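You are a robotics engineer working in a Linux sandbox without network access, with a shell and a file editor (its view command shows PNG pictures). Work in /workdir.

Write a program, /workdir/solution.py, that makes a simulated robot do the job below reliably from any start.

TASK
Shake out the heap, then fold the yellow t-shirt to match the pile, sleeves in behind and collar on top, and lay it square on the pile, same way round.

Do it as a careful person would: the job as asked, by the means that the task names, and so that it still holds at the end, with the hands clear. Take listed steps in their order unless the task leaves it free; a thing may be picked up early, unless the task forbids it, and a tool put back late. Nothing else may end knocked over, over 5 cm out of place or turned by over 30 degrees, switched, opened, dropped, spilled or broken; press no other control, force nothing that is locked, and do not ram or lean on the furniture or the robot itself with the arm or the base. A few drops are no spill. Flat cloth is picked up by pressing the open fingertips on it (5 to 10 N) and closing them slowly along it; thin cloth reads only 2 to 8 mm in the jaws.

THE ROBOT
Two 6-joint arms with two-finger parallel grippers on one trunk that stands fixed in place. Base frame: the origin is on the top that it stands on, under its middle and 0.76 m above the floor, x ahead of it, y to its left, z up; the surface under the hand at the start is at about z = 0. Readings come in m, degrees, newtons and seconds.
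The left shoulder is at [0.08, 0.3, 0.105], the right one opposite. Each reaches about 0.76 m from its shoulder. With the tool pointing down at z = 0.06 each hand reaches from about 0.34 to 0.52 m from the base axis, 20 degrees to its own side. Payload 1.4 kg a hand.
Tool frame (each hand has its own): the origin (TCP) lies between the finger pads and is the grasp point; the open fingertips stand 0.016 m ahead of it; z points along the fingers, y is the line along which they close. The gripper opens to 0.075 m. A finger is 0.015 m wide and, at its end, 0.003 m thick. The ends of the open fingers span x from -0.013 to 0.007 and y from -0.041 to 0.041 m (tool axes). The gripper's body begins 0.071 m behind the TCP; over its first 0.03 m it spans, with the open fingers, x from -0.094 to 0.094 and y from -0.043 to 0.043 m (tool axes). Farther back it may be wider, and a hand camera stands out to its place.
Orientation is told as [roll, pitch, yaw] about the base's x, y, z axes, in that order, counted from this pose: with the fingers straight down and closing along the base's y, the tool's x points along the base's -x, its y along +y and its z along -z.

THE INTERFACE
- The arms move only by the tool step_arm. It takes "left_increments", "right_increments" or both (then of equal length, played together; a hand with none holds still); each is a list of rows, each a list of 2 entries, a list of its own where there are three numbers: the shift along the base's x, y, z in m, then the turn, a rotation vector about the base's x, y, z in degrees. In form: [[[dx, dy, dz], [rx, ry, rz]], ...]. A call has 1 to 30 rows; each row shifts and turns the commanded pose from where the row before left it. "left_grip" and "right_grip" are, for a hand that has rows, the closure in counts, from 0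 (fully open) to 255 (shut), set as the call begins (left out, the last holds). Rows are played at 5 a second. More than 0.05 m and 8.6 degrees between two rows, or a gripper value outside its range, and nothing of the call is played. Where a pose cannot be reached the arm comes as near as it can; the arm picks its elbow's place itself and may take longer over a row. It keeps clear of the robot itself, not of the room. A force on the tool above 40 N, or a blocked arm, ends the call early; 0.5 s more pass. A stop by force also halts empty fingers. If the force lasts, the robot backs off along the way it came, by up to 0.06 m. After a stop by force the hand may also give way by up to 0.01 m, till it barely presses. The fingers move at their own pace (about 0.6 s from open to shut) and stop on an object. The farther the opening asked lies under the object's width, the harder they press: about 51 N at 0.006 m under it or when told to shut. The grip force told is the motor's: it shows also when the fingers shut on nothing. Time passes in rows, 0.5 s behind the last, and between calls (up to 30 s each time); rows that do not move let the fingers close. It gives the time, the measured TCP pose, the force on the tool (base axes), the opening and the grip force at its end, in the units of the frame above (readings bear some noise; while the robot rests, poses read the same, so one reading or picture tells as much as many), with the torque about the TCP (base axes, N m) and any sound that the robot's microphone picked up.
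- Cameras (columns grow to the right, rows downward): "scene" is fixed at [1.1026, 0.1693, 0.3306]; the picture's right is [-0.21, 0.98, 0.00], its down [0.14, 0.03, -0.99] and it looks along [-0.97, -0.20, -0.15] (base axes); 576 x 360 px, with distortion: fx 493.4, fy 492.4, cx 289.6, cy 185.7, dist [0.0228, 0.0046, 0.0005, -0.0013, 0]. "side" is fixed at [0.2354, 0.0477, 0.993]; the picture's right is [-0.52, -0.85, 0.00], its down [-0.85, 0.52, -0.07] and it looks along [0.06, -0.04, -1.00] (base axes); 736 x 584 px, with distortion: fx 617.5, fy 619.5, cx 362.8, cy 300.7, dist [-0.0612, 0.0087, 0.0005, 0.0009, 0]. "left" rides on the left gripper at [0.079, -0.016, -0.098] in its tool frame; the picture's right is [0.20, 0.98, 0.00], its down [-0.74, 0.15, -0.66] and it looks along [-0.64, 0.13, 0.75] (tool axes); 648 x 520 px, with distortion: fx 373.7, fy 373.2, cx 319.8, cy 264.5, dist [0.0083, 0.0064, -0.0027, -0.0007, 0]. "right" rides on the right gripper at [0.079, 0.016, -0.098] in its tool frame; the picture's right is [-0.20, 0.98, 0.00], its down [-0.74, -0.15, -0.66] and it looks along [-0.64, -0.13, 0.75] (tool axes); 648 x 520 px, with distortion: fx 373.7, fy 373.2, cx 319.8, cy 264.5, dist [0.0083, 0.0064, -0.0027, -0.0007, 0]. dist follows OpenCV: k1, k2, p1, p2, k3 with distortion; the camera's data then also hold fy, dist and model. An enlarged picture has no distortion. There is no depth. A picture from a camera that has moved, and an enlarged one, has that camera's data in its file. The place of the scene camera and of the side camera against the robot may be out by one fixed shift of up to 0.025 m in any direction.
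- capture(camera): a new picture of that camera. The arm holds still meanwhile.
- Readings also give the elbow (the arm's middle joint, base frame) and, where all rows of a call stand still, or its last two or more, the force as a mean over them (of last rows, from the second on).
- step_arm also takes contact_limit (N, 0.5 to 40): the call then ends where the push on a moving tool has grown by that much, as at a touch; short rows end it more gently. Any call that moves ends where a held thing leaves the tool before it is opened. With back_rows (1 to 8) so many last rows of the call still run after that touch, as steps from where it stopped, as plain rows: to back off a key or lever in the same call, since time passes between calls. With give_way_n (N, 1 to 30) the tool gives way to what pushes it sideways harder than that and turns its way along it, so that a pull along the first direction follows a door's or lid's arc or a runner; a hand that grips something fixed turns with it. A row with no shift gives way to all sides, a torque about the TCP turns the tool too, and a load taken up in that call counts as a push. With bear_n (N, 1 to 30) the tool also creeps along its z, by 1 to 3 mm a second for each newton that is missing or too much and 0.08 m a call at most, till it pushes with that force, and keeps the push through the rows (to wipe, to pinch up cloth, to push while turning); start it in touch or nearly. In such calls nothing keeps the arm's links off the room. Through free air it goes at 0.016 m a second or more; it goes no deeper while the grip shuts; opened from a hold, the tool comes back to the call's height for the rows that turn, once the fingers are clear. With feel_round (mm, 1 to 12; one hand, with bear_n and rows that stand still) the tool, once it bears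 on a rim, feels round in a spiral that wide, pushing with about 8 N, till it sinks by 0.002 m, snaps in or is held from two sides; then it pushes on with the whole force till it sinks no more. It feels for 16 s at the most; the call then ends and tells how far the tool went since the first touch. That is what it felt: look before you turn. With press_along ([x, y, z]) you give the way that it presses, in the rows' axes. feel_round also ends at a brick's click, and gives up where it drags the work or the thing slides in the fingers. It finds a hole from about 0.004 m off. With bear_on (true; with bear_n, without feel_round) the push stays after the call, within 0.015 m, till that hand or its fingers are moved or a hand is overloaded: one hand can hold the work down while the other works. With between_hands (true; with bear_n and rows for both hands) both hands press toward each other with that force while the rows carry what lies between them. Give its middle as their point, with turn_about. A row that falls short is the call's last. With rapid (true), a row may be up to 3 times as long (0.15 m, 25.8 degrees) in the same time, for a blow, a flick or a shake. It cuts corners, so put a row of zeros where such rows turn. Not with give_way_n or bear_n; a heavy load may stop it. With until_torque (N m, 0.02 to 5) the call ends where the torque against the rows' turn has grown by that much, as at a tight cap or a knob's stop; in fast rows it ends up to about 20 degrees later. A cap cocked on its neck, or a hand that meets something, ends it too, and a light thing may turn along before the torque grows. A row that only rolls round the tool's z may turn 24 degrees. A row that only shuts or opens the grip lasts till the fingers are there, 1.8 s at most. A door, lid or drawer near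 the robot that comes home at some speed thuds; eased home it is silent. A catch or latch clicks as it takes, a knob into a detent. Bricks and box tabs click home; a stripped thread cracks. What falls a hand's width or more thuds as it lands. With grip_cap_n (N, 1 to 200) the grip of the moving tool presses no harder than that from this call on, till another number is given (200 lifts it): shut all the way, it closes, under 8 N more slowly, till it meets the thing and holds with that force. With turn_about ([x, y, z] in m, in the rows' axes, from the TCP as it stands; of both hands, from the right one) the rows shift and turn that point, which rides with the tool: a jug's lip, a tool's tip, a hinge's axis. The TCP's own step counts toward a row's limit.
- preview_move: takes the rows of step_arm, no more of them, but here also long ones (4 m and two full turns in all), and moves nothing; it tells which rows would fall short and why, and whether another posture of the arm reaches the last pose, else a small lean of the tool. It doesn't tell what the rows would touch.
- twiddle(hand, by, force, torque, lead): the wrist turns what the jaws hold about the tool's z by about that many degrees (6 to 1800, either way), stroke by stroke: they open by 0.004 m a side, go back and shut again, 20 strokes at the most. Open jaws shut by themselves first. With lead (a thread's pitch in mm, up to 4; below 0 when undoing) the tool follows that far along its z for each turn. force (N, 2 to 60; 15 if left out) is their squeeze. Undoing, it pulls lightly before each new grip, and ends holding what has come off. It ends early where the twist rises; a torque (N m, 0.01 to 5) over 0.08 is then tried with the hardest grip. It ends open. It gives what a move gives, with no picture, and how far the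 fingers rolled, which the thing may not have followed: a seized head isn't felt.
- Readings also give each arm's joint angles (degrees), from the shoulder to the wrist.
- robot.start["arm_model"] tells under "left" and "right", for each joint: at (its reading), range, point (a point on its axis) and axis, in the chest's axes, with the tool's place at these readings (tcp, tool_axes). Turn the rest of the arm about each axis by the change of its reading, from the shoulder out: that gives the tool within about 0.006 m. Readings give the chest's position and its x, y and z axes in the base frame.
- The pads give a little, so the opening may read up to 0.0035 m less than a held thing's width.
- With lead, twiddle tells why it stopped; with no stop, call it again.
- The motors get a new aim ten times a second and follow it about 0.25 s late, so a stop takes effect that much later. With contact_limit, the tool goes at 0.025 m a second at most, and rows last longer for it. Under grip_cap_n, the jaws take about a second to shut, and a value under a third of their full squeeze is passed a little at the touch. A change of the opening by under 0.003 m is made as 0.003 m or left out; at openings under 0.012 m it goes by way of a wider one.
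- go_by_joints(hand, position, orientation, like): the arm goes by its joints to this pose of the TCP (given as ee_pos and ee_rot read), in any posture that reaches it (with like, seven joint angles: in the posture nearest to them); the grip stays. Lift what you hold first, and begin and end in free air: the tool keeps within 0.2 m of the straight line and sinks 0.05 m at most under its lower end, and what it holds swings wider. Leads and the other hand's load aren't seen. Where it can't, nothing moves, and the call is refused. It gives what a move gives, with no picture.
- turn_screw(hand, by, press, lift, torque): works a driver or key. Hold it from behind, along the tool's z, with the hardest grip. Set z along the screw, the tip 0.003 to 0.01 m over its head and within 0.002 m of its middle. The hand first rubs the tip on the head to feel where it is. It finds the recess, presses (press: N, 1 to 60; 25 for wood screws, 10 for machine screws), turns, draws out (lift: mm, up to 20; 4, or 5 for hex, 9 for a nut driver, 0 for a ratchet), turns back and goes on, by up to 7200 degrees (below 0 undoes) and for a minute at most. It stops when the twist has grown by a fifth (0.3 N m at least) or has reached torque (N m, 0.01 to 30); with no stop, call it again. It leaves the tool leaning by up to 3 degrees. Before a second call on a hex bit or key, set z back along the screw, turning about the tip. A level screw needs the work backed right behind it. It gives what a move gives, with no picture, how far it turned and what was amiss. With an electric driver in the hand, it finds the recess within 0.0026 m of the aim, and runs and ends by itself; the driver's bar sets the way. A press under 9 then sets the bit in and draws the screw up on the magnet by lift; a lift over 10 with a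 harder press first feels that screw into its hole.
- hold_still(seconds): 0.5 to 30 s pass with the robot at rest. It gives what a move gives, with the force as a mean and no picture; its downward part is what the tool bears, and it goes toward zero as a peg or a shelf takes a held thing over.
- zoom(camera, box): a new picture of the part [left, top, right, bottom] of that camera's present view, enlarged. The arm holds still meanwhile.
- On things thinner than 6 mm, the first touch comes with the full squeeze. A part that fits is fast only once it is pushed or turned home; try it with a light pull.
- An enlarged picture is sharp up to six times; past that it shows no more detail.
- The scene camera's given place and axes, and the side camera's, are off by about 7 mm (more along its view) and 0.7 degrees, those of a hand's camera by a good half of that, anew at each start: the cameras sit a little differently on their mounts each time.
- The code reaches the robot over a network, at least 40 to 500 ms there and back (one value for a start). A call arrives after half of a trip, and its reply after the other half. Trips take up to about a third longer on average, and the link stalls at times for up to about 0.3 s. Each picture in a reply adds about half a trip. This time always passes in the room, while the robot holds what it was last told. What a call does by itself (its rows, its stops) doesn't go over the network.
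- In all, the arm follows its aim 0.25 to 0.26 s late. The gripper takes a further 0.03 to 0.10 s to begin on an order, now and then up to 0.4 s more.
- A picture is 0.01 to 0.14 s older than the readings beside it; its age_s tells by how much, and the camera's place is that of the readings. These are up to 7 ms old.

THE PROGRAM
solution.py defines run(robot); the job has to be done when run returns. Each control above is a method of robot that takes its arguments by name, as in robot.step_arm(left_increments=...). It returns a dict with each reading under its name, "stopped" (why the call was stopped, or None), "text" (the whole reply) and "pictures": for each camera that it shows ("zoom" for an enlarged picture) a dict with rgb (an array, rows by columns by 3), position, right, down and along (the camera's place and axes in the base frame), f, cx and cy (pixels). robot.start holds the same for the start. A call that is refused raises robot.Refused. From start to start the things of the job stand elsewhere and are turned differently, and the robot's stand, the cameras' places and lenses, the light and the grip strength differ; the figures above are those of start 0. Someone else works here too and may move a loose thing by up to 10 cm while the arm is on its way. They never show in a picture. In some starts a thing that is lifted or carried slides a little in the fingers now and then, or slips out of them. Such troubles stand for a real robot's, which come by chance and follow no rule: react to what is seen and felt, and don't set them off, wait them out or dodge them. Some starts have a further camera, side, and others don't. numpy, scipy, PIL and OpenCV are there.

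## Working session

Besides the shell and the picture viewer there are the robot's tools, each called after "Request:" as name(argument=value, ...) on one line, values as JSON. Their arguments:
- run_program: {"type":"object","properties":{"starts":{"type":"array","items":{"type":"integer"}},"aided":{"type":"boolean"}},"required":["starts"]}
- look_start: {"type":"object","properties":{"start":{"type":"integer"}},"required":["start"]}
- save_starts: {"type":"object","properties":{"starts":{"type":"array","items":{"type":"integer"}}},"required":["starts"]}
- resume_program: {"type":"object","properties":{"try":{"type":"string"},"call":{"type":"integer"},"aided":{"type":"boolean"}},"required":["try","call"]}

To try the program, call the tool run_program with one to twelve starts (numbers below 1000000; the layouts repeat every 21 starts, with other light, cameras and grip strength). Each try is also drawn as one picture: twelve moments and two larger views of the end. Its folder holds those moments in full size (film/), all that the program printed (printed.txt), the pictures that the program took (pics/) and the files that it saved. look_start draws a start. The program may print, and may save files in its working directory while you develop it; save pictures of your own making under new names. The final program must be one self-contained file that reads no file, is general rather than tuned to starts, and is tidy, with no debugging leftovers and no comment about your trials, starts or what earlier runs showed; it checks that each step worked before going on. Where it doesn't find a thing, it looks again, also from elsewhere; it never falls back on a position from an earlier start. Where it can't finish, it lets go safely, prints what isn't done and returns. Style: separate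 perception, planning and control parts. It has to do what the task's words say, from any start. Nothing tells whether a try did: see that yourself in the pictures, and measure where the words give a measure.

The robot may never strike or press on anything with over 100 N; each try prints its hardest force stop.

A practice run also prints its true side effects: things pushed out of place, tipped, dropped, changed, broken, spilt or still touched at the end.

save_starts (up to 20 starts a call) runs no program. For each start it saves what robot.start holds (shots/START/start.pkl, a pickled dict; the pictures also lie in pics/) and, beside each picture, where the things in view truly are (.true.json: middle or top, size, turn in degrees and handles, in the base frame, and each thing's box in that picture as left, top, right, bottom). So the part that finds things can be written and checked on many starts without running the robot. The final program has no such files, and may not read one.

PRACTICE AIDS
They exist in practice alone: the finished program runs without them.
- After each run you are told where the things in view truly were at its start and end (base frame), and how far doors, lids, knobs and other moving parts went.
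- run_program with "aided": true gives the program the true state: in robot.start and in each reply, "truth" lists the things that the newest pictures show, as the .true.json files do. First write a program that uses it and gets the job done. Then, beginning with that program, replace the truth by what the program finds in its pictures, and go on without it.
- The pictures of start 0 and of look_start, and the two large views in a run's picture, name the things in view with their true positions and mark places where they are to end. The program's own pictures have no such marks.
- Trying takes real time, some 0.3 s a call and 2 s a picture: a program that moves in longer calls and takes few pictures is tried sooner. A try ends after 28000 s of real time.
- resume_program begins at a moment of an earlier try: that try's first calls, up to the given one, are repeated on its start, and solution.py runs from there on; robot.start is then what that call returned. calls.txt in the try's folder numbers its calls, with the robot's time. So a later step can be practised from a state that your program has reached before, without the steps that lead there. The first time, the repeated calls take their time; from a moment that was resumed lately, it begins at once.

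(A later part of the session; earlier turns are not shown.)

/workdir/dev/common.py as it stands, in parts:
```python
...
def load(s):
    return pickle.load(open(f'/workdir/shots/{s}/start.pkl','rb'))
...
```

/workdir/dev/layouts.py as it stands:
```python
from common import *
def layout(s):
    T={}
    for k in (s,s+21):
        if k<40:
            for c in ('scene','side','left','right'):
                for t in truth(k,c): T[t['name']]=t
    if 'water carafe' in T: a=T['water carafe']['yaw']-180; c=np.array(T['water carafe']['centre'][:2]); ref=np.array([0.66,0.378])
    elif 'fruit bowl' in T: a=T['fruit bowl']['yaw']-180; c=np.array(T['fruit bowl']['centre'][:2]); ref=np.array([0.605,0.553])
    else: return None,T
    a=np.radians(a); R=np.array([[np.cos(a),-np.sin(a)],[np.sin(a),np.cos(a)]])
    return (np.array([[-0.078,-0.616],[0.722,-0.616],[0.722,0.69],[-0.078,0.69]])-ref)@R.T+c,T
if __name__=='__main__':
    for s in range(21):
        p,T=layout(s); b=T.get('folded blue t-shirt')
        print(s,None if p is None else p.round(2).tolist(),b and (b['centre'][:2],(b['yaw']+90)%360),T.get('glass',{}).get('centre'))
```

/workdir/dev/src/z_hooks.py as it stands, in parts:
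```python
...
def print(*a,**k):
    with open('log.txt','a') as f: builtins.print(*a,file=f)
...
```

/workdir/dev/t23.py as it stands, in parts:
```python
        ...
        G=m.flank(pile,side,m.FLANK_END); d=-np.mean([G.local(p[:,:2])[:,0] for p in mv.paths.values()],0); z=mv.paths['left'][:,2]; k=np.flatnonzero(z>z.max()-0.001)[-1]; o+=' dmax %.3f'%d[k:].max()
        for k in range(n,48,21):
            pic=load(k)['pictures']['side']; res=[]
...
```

View /workdir/dev/out/m.png

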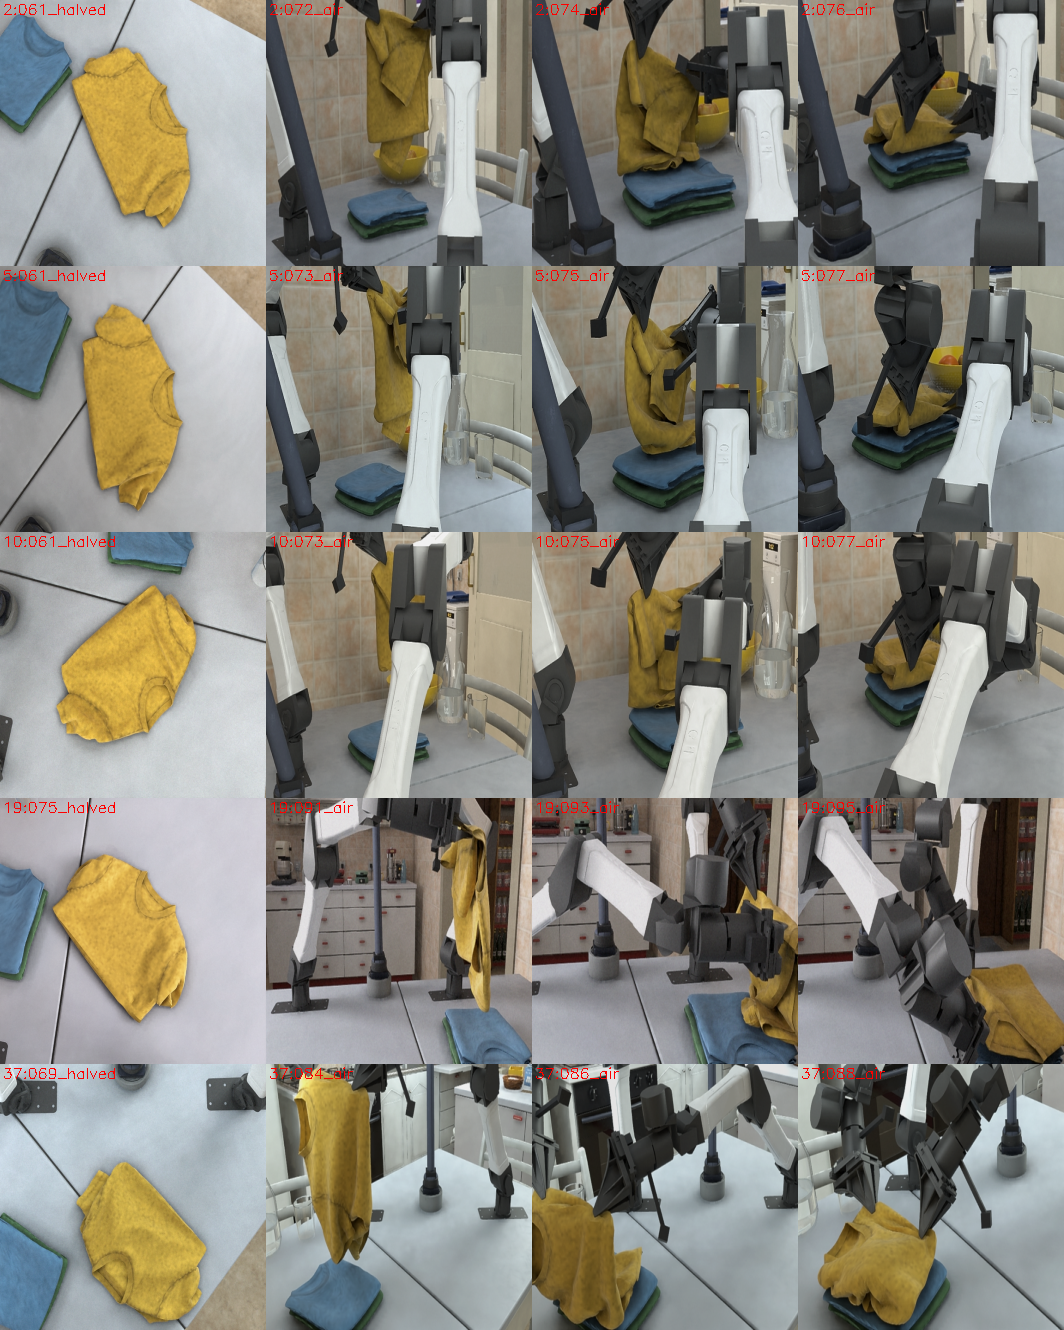

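```bash
cd /workdir/dev; ls ../shots | sort -n | tr '\n' ' '; sed -i "s/for k in range(n,48,21):/for k in [k for k in sorted(map(int,os.listdir('..\/shots'))) if k%21==n]:/" t23.py; python3 t23.py '*range(21)' | sed 's/np.float64//g'; rm -f log.txt
```

```text
0 1 2 3 4 5 6 7 8 9 10 11 12 13 14 15 16 17 18 19 20 21 22 23 24 25 26 27 28 29 30 31 32 33 34 35 36 37 38 39 1000 2345 40404 77777 123456 500001 654321 999999 0 pile ([0.313,-0.337],46.0) goal ([0.346,-0.025],143.0) halve True [(0.1)] wrap True [(5.7),(30.9),(7.7)] dmax 0.160 | 0: 0.98 ((0.71),(1.0)) | 21: 0.73 ((0.76),(1.0)) | 40404: 0.68 ((0.54),(0.51)) | 999999: 1.0 ((0.66),(1.0))
1 pile ([0.344,-0.373],52.0) goal ([0.332,-0.07],146.0) halve True [(0.2)] wrap True [(0.6)] dmax 0.133 | 1: 0.52 ((0.4),(0.38)) | 22: 0.83 ((0.72),(1.0))
2 pile ([0.339,0.272],170.0) goal ([0.356,-0.035],143.0) halve True [(0.7)] wrap True [(0.3)] dmax 0.160 | 2: 1.0 ((0.31),(0.41)) | 23: 1.0 ((0.52),(0.92))
3 pile ([0.418,-0.363],31.0) goal ([0.346,-0.035],143.0) halve True [(0.1)] wrap False [(47.9),(47.9),(55.2)]
4 pile ([0.324,0.264],-157.0) goal ([0.36,-0.01],140.0) halve True [(0.6)] wrap True [(0.6)] dmax 0.160 | 4: 1.0 ((0.51),(0.67)) | 25: 1.0 ((0.53),(0.69))
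5 pile ([0.299,0.301],-160.0) goal ([0.36,0.0],140.0) halve True [(0.3)] wrap True [(6.1),(39.2),(4.7)] dmax 0.160 | 5: 1.0 ((0.42),(0.33)) | 26: 1.0 ((0.45),(0.28))
6 pile ([0.307,0.287],-178.0) goal ([0.36,-0.01],140.0) halve True [(0.4)] wrap True [(107.4),(10.1),(5.4)] dmax 0.160 | 6: 0.93 ((0.23),(0.33)) | 27: 1.0 ((0.3),(0.0))
7 pile ([0.342,-0.329],38.0) goal ([0.346,-0.035],143.0) halve True [(0.1)] wrap True [(0.4)] dmax 0.149 | 7: 0.68 ((0.74),(1.0)) | 28: 0.83 ((0.69),(0.69))
8 pile ([0.713,-0.03],79.0) goal ([0.36,0.0],140.0) halve True [(0.1)] wrap True [(0.4)] dmax 0.112 | 8: 1.0 ((0.62),(0.95)) | 29: 1.0 ((0.66),(1.0))
9 pile ([0.35,0.301],-162.0) goal ([0.36,0.0],140.0) halve True [(0.4)] wrap True [(0.6)] dmax 0.136 | 9: 0.06 ((0.01),(0.0)) | 30: 1.0 ((0.78),(1.0))
10 pile ([0.356,0.271],-170.0) goal ([0.36,-0.02],140.0) halve True [(0.5)] wrap True [(0.5)] dmax 0.160 | 10: 1.0 ((0.7),(1.0)) | 31: 1.0 ((0.59),(0.82))
11 pile ([0.325,-0.281],59.0) goal ([0.33,0.01],140.0) halve False [] wrap True [(0.4)] dmax 0.160 | 11: 1.0 ((0.8),(1.0)) | 32: 1.0 ((0.79),(1.0))
12 pile ([0.325,-0.364],76.0) goal ([0.326,-0.055],143.0) halve True [(0.1)] wrap True [(0.3)] dmax 0.160 | 12: 0.58 ((0.75),(1.0)) | 33: 0.59 ((0.73),(1.0)) | 500001: 0.69 ((0.8),(1.0))
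13 pile ([0.309,-0.342],41.0) goal ([0.326,-0.045],143.0) halve True [(0.1)] wrap True [(7.6),(36.2),(10.7)] dmax 0.159 | 13: 0.71 ((0.73),(1.0)) | 34: 1.0 ((0.71),(1.0)) | 1000: 0.96 ((0.72),(1.0))
14 pile ([0.75,0.02],79.0) goal ([0.36,0.0],140.0) halve True [(0.1)] wrap True [(1.1)] dmax 0.100 | 14: 0.78 ((0.45),(0.49)) | 35: 0.84 ((0.48),(0.49)) | 2345: 1.0 ((0.62),(1.0)) | 77777: 0.98 ((0.64),(0.92))
15 pile ([0.319,0.272],165.0) goal ([0.364,-0.015],137.0) halve True [(1.0)] wrap True [(2.1)] dmax 0.160 | 15: 1.0 ((0.73),(1.0)) | 36: 1.0 ((0.38),(0.51))
16 pile ([0.427,-0.306],65.0) goal ([0.36,0.0],140.0) halve True [(0.1)] wrap True [(1.3)] dmax 0.160 | 16: 0.7 ((0.57),(0.69)) | 37: 0.89 ((0.63),(0.69))
17 pile ([0.359,-0.322],59.0) goal ([0.36,-0.01],140.0) halve True [(0.1)] wrap True [(0.2)] dmax 0.160 | 17: 1.0 ((0.68),(1.0)) | 38: 1.0 ((0.71),(1.0))
18 pile ([0.426,-0.307],36.0) goal ([0.36,0.0],140.0) halve True [(0.1)] wrap True [(0.4)] dmax 0.119 | 18: 0.84 ((0.61),(0.72)) | 39: 1.0 ((0.75),(1.0)) | 123456: 1.0 ((0.74),(1.0))
19 pile ([0.338,0.268],175.0) goal ([0.356,-0.035],143.0) halve True [(0.6)] wrap True [(0.3)] dmax 0.160 | 19: 1.0 ((0.53),(0.9))
20 pile ([0.325,-0.264],44.0) goal ([0.32,0.02],140.0) halve False [] wrap True [(1.7)] dmax 0.160 | 20: 1.0 ((0.7),(1.0))
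```

View /workdir/dev/out/m.png

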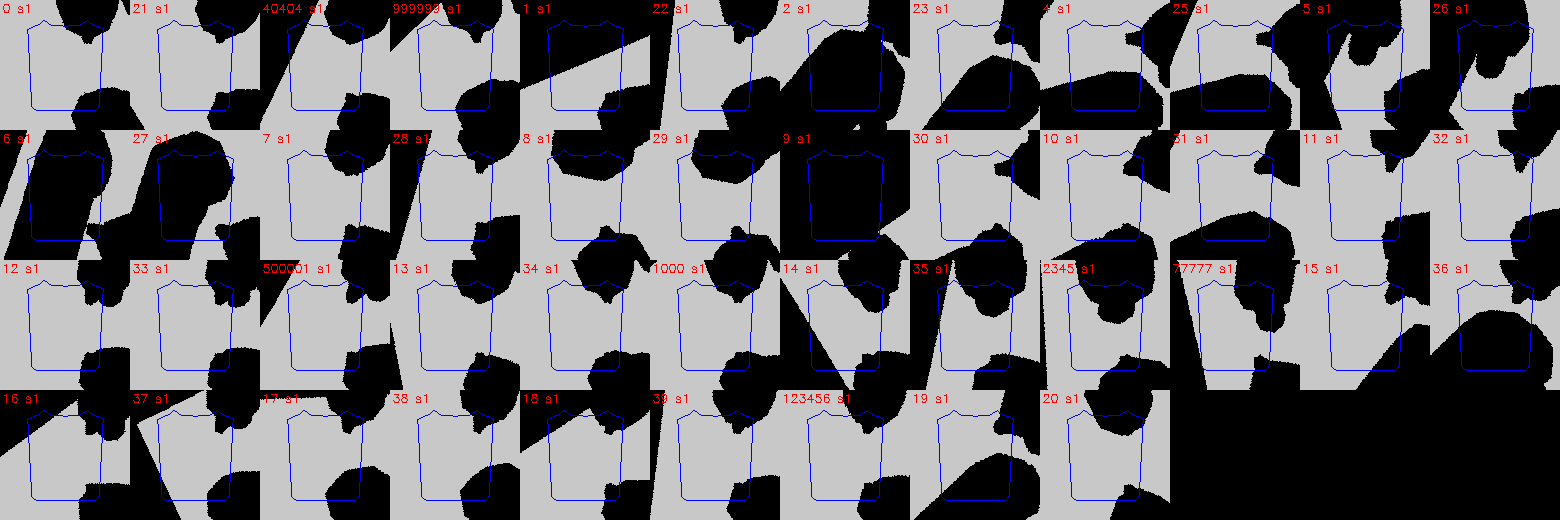

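```bash
cd /workdir/dev; python3 - <<'E'
from common import *
import os
for k in sorted(map(int,os.listdir('../shots'))):
    p=load(k)['pictures']['side']; print(k,np.round(p['position'],2).tolist(),np.round(p['along'],2).tolist(),p['rgb'].shape[:2],round(p['f']),end=' | ')
E
```

```text
0 [0.24, 0.05, 0.99] [0.06, -0.04, -1.0] (584, 736) 618 | 1 [0.24, -0.08, 0.99] [0.04, 0.16, -0.99] (584, 736) 611 | 2 [-0.1, -0.06, 0.97] [0.28, 0.15, -0.95] (584, 736) 746 | 3 [0.3, 0.04, 0.96] [-0.02, -0.11, -0.99] (584, 736) 515 | 4 [0.12, -0.05, 1.01] [0.02, 0.09, -1.0] (584, 736) 668 | 5 [0.06, -0.1, 1.0] [0.09, 0.08, -0.99] (584, 736) 538 | 6 [0.29, 0.11, 1.0] [-0.07, -0.21, -0.97] (584, 736) 473 | 7 [0.09, -0.09, 1.32] [0.15, 0.03, -0.99] (584, 736) 746 | 8 [0.04, -0.07, 0.9] [0.41, 0.08, -0.91] (584, 736) 746 | 9 [0.41, 0.21, 0.95] [-0.27, -0.35, -0.9] (584, 736) 746 | 10 [0.31, -0.19, 0.98] [-0.05, 0.23, -0.97] (584, 736) 577 | 11 [0.37, 0.05, 1.0] [-0.21, -0.09, -0.97] (584, 736) 583 | 12 [0.11, -0.04, 1.32] [0.12, -0.01, -0.99] (584, 736) 746 | 13 [0.25, -0.07, 1.03] [-0.13, 0.11, -0.99] (584, 736) 493 | 14 [0.27, 0.16, 0.93] [0.05, -0.19, -0.98] (584, 736) 666 | 15 [0.15, 0.09, 1.01] [0.01, -0.05, -1.0] (584, 736) 525 | 16 [0.26, -0.16, 0.94] [-0.03, 0.12, -0.99] (584, 736) 639 | 17 [0.14, 0.12, 0.92] [0.2, -0.08, -0.98] (584, 736) 746 | 18 [0.3, -0.04, 0.96] [0.04, 0.1, -0.99] (584, 736) 634 | 19 [0.08, -0.05, 1.01] [0.22, 0.03, -0.97] (584, 736) 506 | 20 [0.1, -0.0, 0.96] [0.16, -0.06, -0.99] (584, 736) 639 | 21 [0.31, -0.08, 1.0] [-0.15, 0.03, -0.99] (584, 736) 653 | 22 [0.21, 0.07, 0.99] [0.02, -0.0, -1.0] (584, 736) 535 | 23 [0.06, -0.02, 1.01] [0.19, -0.07, -0.98] (584, 736) 582 | 24 [0.17, -0.02, 0.94] [0.04, 0.01, -1.0] (584, 736) 562 | 25 [0.15, -0.07, 1.01] [0.0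, 0.02, -1.0] (584, 736) 610 | 26 [0.26, -0.07, 1.01] [-0.01, 0.16, -0.99] (584, 736) 527 | 27 [0.37, -0.0, 0.99] [-0.27, 0.01, -0.96] (584, 736) 685 | 28 [0.35, -0.08, 1.0] [-0.06, 0.15, -0.99] (584, 736) 528 | 29 [0.1, -0.12, 0.92] [0.36, 0.13, -0.92] (584, 736) 746 | 30 [0.35, -0.06, 0.99] [-0.1, 0.08, -0.99] (584, 736) 608 | 31 [0.13, -0.16, 1.0] [0.07, 0.21, -0.97] (584, 736) 743 | 32 [0.33, 0.1, 1.0] [-0.08, -0.02, -1.0] (584, 736) 515 | 33 [0.06, -0.03, 1.31] [0.13, 0.0, -0.99] (584, 736) 746 | 34 [0.27, 0.1, 1.03] [-0.01, -0.12, -0.99] (584, 736) 599 | 35 [0.11, 0.13, 0.91] [0.29, -0.12, -0.95] (584, 736) 746 | 36 [-0.03, -0.22, 0.96] [0.17, 0.41, -0.9] (584, 736) 746 | 37 [0.3, 0.0, 0.96] [-0.12, 0.0, -0.99] (584, 736) 746 | 38 [0.2, 0.12, 0.94] [0.13, -0.07, -0.99] (584, 736) 746 | 39 [0.29, 0.07, 0.96] [-0.12, -0.06, -0.99] (584, 736) 626 | 1000 [0.27, 0.06, 1.03] [-0.1, 0.01, -1.0] (584, 736) 594 | 2345 [0.03, 0.06, 0.89] [0.4, -0.05, -0.91] (584, 736) 746 | 40404 [0.24, -0.12, 0.99] [-0.02, 0.06, -1.0] (584, 736) 704 | 77777 [0.29, -0.11, 0.94] [-0.02, 0.14, -0.99] (584, 736) 588 | 123456 [0.29, 0.06, 0.96] [-0.07, -0.11, -0.99] (584, 736) 515 | 500001 [0.26, -0.08, 0.99] [-0.03, 0.01, -1.0] (584, 736) 657 | 654321 [0.25, -0.1, 0.95] [0.07, 0.17, -0.98] (584, 736) 670 | 999999 [0.23, 0.17, 0.98] [0.0, -0.11, -0.99] (584, 736) 565 | 
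```

```bash
cd /workdir/dev; WHY=1 python3 t23.py '0,3,5,6,13' w | sed 's/np.float64//g' | cut -c1-260; rm -f log.txt
```

```text
0 pile ([0.313,-0.337],46.0) goal ([0.346,-0.025],143.0) wrap True [(5.7),(30.9),(7.7)] dmax 0.160 | 0: 0.98 ((0.71),(1.0)) | 21: 0.73 ((0.76),(1.0)) | 40404: 0.68 ((0.54),(0.51)) | 999999: 1.0 ((0.66),(1.0))
      effort 5.7 53
      32 3.4 [('l', [0.34, -0.21, 0.36], [-61, 23, 55, 33, -13, 67], 0.0), ('r', [0.24, -0.31, 0.36], [35, -33, 81, 87, -34, -24], 3.3)] gap 0.049
      33 3.8 [('l', [0.33, -0.23, 0.33], [-62, 23, 58, 31, -13, 67], 0.0), ('r', [0.24, -0.33, 0.33], [21, -34, 83, 88, -22, -31], 3.8)] gap 0.05
      34 3.6 [('l', [0.33, -0.24, 0.31], [-64, 25, 58, 31, -11, 66], 0.0), ('r', [0.23, -0.34, 0.31], [25, -37, 90, 87, -29, -26], 3.3)] gap 0.037
3 pile ([0.418,-0.363],31.0) goal ([0.346,-0.035],143.0) wrap False [(47.9),(47.9),(55.2)]
      effort 47.9 62
      44 20.9 [('l', [0.5, -0.35, 0.24], [-56, 80, 14, -14, -13, 90], 19.6), ('r', [0.38, -0.42, 0.24], [-16, -10, 92, 60, 0, -47], 0.0)] gap 0.069
      45 22.9 [('l', [0.51, -0.35, 0.24], [-56, 80, 14, -14, -13, 89], 21.8), ('r', [0.39, -0.43, 0.24], [-17, -9, 92, 59, 2, -48], 0.0)] gap 0.07
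      46 21.3 [('l', [0.51, -0.35, 0.21], [-56, 82, 14, -14, -13, 89], 20.0), ('r', [0.39, -0.43, 0.21], [-17, -11, 100, 53, 2, -48], 0.0)] gap 0.069
      47 9.4 [('l', [0.51, -0.35, 0.18], [-56, 82, 20, -17, -13, 90], 8.4), ('r', [0.39, -0.43, 0.18], [-17, -12, 108, 46, 2, -48], 0.0)] gap 0.068
5 pile ([0.299,0.301],-160.0) goal ([0.36,0.0],140.0) wrap True [(6.1),(39.2),(4.7)] dmax 0.160 | 5: 1.0 ((0.42),(0.33)) | 26: 1.0 ((0.45),(0.28))
      effort 6.1 70
      64 3.1 [('l', [0.22, 0.28, 0.11], [-45, -18, 128, 84, 45, -77], 0.6), ('r', [0.35, 0.33, 0.11], [55, 57, 56, 6, 52, -109], 0.0)] gap 0.028
6 pile ([0.307,0.287],-178.0) goal ([0.36,-0.01],140.0) wrap True [(107.4),(10.1),(5.4)] dmax 0.160 | 6: 0.93 ((0.23),(0.33)) | 27: 1.0 ((0.3),(0.0))
      effort 10.1 68
      35 3.4 [('l', [0.23, 0.2, 0.33], [-90, -42, 105, 87, 79, -70], 3.4), ('r', [0.37, 0.21, 0.33], [52, 28, 51, 41, 34, -110], 0.0)] gap 0.068
      36 6.2 [('l', [0.23, 0.21, 0.32], [-80, -40, 99, 90, 67, -76], 6.2), ('r', [0.37, 0.22, 0.32], [52, 30, 49, 42, 34, -110], 0.0)] gap 0.067
      37 4.2 [('l', [0.23, 0.22, 0.31], [-66, -39, 95, 88, 53, -70], 4.2), ('r', [0.37, 0.23, 0.31], [53, 32, 47, 43, 34, -110], 0.0)] gap 0.067
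      63 3.4 [('l', [0.23, 0.27, 0.09], [-47, -9, 127, 82, 46, -68], 0.5), ('r', [0.37, 0.28, 0.09], [52, 55, 50, 33, 49, -106], 0.0)] gap 0.025
13 pile ([0.309,-0.342],41.0) goal ([0.326,-0.045],143.0) wrap True [(7.6),(36.2),(10.7)] dmax 0.159 | 13: 0.71 ((0.73),(1.0)) | 34: 1.0 ((0.71),(1.0)) | 1000: 0.96 ((0.72),(1.0))
      effort 7.6 54
      33 4.7 [('l', [0.35, -0.22, 0.36], [-61, 26, 49, 37, -12, 71], 0.0), ('r', [0.24, -0.31, 0.36], [52, -35, 87, 89, -53, -9], 4.5)] gap 0.042
      34 5.1 [('l', [0.34, -0.23, 0.33], [-62, 27, 50, 37, -14, 70], 0.0), ('r', [0.23, -0.32, 0.33], [33, -35, 85, 89, -34, -21], 5.0)] gap 0.041
      35 4.6 [('l', [0.33, -0.24, 0.31], [-61, 29, 51, 36, -19, 70], 0.0), ('r', [0.22, -0.33, 0.31], [21, -36, 88, 88, -24, -27], 4.5)] gap 0.048
```

```bash
cd /workdir/dev; for s in 2 10 29 37; do echo == $s; awk '/MOVE wrap/{f=1} f' ../runs/039_start$s/log.txt | grep -E "MOVE|carry|release|pinch" | tail -9 | cut -c1-220; done
```

```text
== 2
[66] pinch   t=126.4 w=1657 |l1 [0.266,-0.079,0.021] [-1,-41,-38] F[-1,2,6] g0.0602 |r1 [0.353,-0.132,0.012] [0,29,-41] F[0,-1,2] g0.0605  
[67] pinch   t=127.9 w=1695 |l4 [0.269,-0.083,0.021] [-2,-42,-37] F[-2,1,6] g0.0602 |r4 [0.355,-0.132,0.004] [0,29,-41] F[-5,-2,2] g0.0605  
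[68] pinch   t=129.3 w=1731 |l4 [0.27,-0.086,0.021] [-2,-42,-37] F[-1,2,6] g0.0602 |r4 [0.355,-0.132,0.003] [0,29,-41] F[0,-2,5] g0.0605  
[69] pinch   t=131.2 w=1786 |l4 [0.276,-0.093,0.021] [-3,-45,-36] F[-1,2,6] g0.0054 |r4 [0.351,-0.127,0.002] [0,31,-42] F[2,-1,7] g0.0065  
[70] carry   t=136.1 w=1941 |l21 [0.264,0.22,0.357] [36,-62,-32] F[-1,-2,2] g0.0044 |r21 [0.379,0.196,0.353] [77,2,-7] F[-9,-6,-5] g0.0061  
[71] carry   t=136.9 w=1953 |l1 [0.272,0.205,0.385] [42,-67,-39] F[3,2,-5] g0.0044 |r1 [0.387,0.2,0.378] [79,1,-8] F[-10,-6,-6] g0.0061  
[73] carry   t=140.5 w=2015 |l11 [0.294,0.343,0.207] [28,-26,-15] F[3,-1,1] g0.0044 |r11 [0.4,0.343,0.185] [91,2,-3] F[-4,-3,0] g0.0054  
[75] carry   t=142.8 w=2060 |l7 [0.266,0.203,0.081] [26,-25,-14] F[2,1,2] g0.0044 |r7 [0.38,0.205,0.067] [64,12,5] F[6,9,-1] g0.0051  
[77] release t=145.0 w=2091 |l6 [0.283,0.198,0.187] [27,-23,-16] F[-3,2,-4] g0.0425 |r6 [0.391,0.2,0.172] [64,13,5] F[6,5,1] g0.0422  
== 10
[67] pinch   t=115.3 w=1448 |l1 [0.276,-0.06,0.022] [-1,-40,-42] F[-3,5,5] g0.0502 |r1 [0.354,-0.122,0.014] [0,31,-45] F[-1,1,-1] g0.0499  
[68] pinch   t=116.7 w=1460 |l4 [0.276,-0.06,0.022] [-1,-40,-42] F[-2,3,8] g0.0502 |r4 [0.355,-0.121,0.005] [0,30,-45] F[-6,1,3] g0.0499  
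[69] pinch   t=118.1 w=1491 |l4 [0.277,-0.061,0.022] [-1,-40,-42] F[-1,1,8] g0.0502 |r4 [0.354,-0.119,0.005] [0,31,-45] F[-4,-1,6] g0.0499  
[70] pinch   t=120.0 w=1552 |l4 [0.282,-0.07,0.022] [-2,-43,-41] F[-1,1,8] g0.0051 |r4 [0.352,-0.117,0.003] [1,33,-46] F[1,0,6] g0.0061  
[71] carry   t=126.1 w=1743 |l27 [0.291,0.204,0.351] [1,-62,6] F[0,-3,4] g0.0045 |r27 [0.408,0.214,0.354] [87,-25,-4] F[-8,-6,-4] g0.0051  
[72] carry   t=126.9 w=1760 |l1 [0.303,0.184,0.385] [-4,-69,10] F[1,-1,5] g0.0045 |r1 [0.413,0.218,0.381] [89,-27,-4] F[-1,0,0] g0.0048  
[74] carry   t=129.9 w=1849 |l11 [0.286,0.316,0.209] [26,-36,0] F[2,0,0] g0.0045 |r11 [0.387,0.36,0.191] [94,-24,-1] F[-4,-4,1] g0.0048  
[76] carry   t=132.0 w=1909 |l7 [0.302,0.181,0.079] [24,-30,-2] F[0,4,-2] g0.0045 |r7 [0.42,0.218,0.064] [73,-5,14] F[6,6,-2] g0.0048  
[78] release t=134.2 w=1943 |l6 [0.295,0.181,0.187] [24,-31,-4] F[2,0,-1] g0.0346 |r6 [0.432,0.214,0.178] [73,-6,12] F[-2,-3,-1] g0.0349  
== 29
    MOVE wrap   cpu 1.3 {'l': [[0.27,-0.03,0.0,-37.97,41.1,-0.01],[0.66,0.05,0.07,-121.37,28.46,55.31]],'r': [[0.36,-0.11,0.0,134.85,30.85,-0.04],[0.64,-0.07,0.07,95.78,36.41,-45.66]]}
[70] pinch   t=120.9 w=1519 |l1 [0.263,-0.02,0.014] [0,-41,-38] F[0,2,1] g0.0595 |r1 [0.366,-0.101,0.015] [1,-31,134] F[3,1,0] g0.0601  
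[71] pinch   t=122.2 w=1550 |l4 [0.266,-0.023,0.009] [0,-42,-38] F[-1,0,3] g0.0595 |r4 [0.367,-0.1,0.011] [0,-31,135] F[-2,-1,5] g0.0601  
[72] pinch   t=123.7 w=1598 |l4 [0.272,-0.03,0.008] [-1,-45,-37] F[1,-3,3] g0.0056 |r4 [0.37,-0.096,0.009] [-2,-31,136] F[-4,-2,5] g0.0074  
[73] carry   t=129.8 w=1775 |l27 [0.651,0.066,0.361] [81,-25,-122] F[5,-3,5] g0.005 |r27 [0.636,-0.067,0.361] [-70,-39,109] F[-1,0,1] g0.0068  
[74] carry   t=130.7 w=1804 |l2 [0.662,0.062,0.375] [83,-26,-125] F[0,-1,3] g0.0047 |r2 [0.644,-0.067,0.381] [-73,-39,109] F[5,2,4] g0.0068  
[76] carry   t=133.1 w=1877 |l8 [0.751,0.051,0.202] [79,-26,-124] F[-14,4,-2] g0.0047 |r8 [0.733,-0.077,0.201] [-64,-40,104] F[-10,-3,-3] g0.0068  
[78] carry   t=134.9 w=1934 |l6 [0.667,0.06,0.069] [56,-28,-122] F[8,-2,0] g0.0047 |r6 [0.65,-0.065,0.073] [-47,-37,96] F[8,2,0] g0.0068  
[80] release t=137.0 w=1968 |l6 [0.664,0.062,0.168] [54,-29,-121] F[-9,3,-3] g0.0418 |r6 [0.646,-0.07,0.181] [-45,-37,95] F[-9,-3,-3] g0.0418  
== 37
[78] pinch   t=132.4 w=1598 |l1 [0.27,-0.006,0.018] [0,-40,-42] F[1,-4,1] g0.0701  
[79] pinch   t=133.9 w=1633 |l4 [0.271,-0.01,0.01] [-1,-42,-42] F[0,0,2] g0.0701  
[80] pinch   t=135.4 w=1661 |l4 [0.276,-0.016,0.008] [-2,-44,-41] F[0,0,5] g0.0701  
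[81] pinch   t=136.9 w=1692 |l4 [0.278,-0.025,0.007] [-3,-45,-41] F[-3,2,5] g0.0074  
[82] carry   t=143.0 w=1831 |l27 [0.372,-0.196,0.357] [74,-34,-140] F[-3,4,-5] g0.0038 |r27 [0.339,-0.329,0.369] [49,28,-99] F[1,6,-4] g0.0036  
[83] carry   t=144.1 w=1846 |l2 [0.383,-0.209,0.374] [75,-35,-143] F[-5,6,-8] g0.0038 |r2 [0.338,-0.338,0.387] [49,27,-102] F[2,4,-4] g0.0036  
[85] carry   t=146.8 w=1877 |l9 [0.511,-0.267,0.2] [78,-36,-142] F[-9,7,-1] g0.0038 |r9 [0.468,-0.399,0.204] [31,27,-107] F[-2,5,-2] g0.0036  
[87] carry   t=149.1 w=1917 |l7 [0.392,-0.214,0.074] [40,-32,-130] F[2,-8,1] g0.0038 |r7 [0.338,-0.343,0.081] [35,34,-104] F[3,4,2] g0.0036  
[89] release t=151.4 w=1954 |l6 [0.399,-0.197,0.18] [36,-30,-124] F[-6,10,-5] g0.0418 |r6 [0.337,-0.349,0.185] [33,34,-106] F[-1,5,-4] g0.0416  
```

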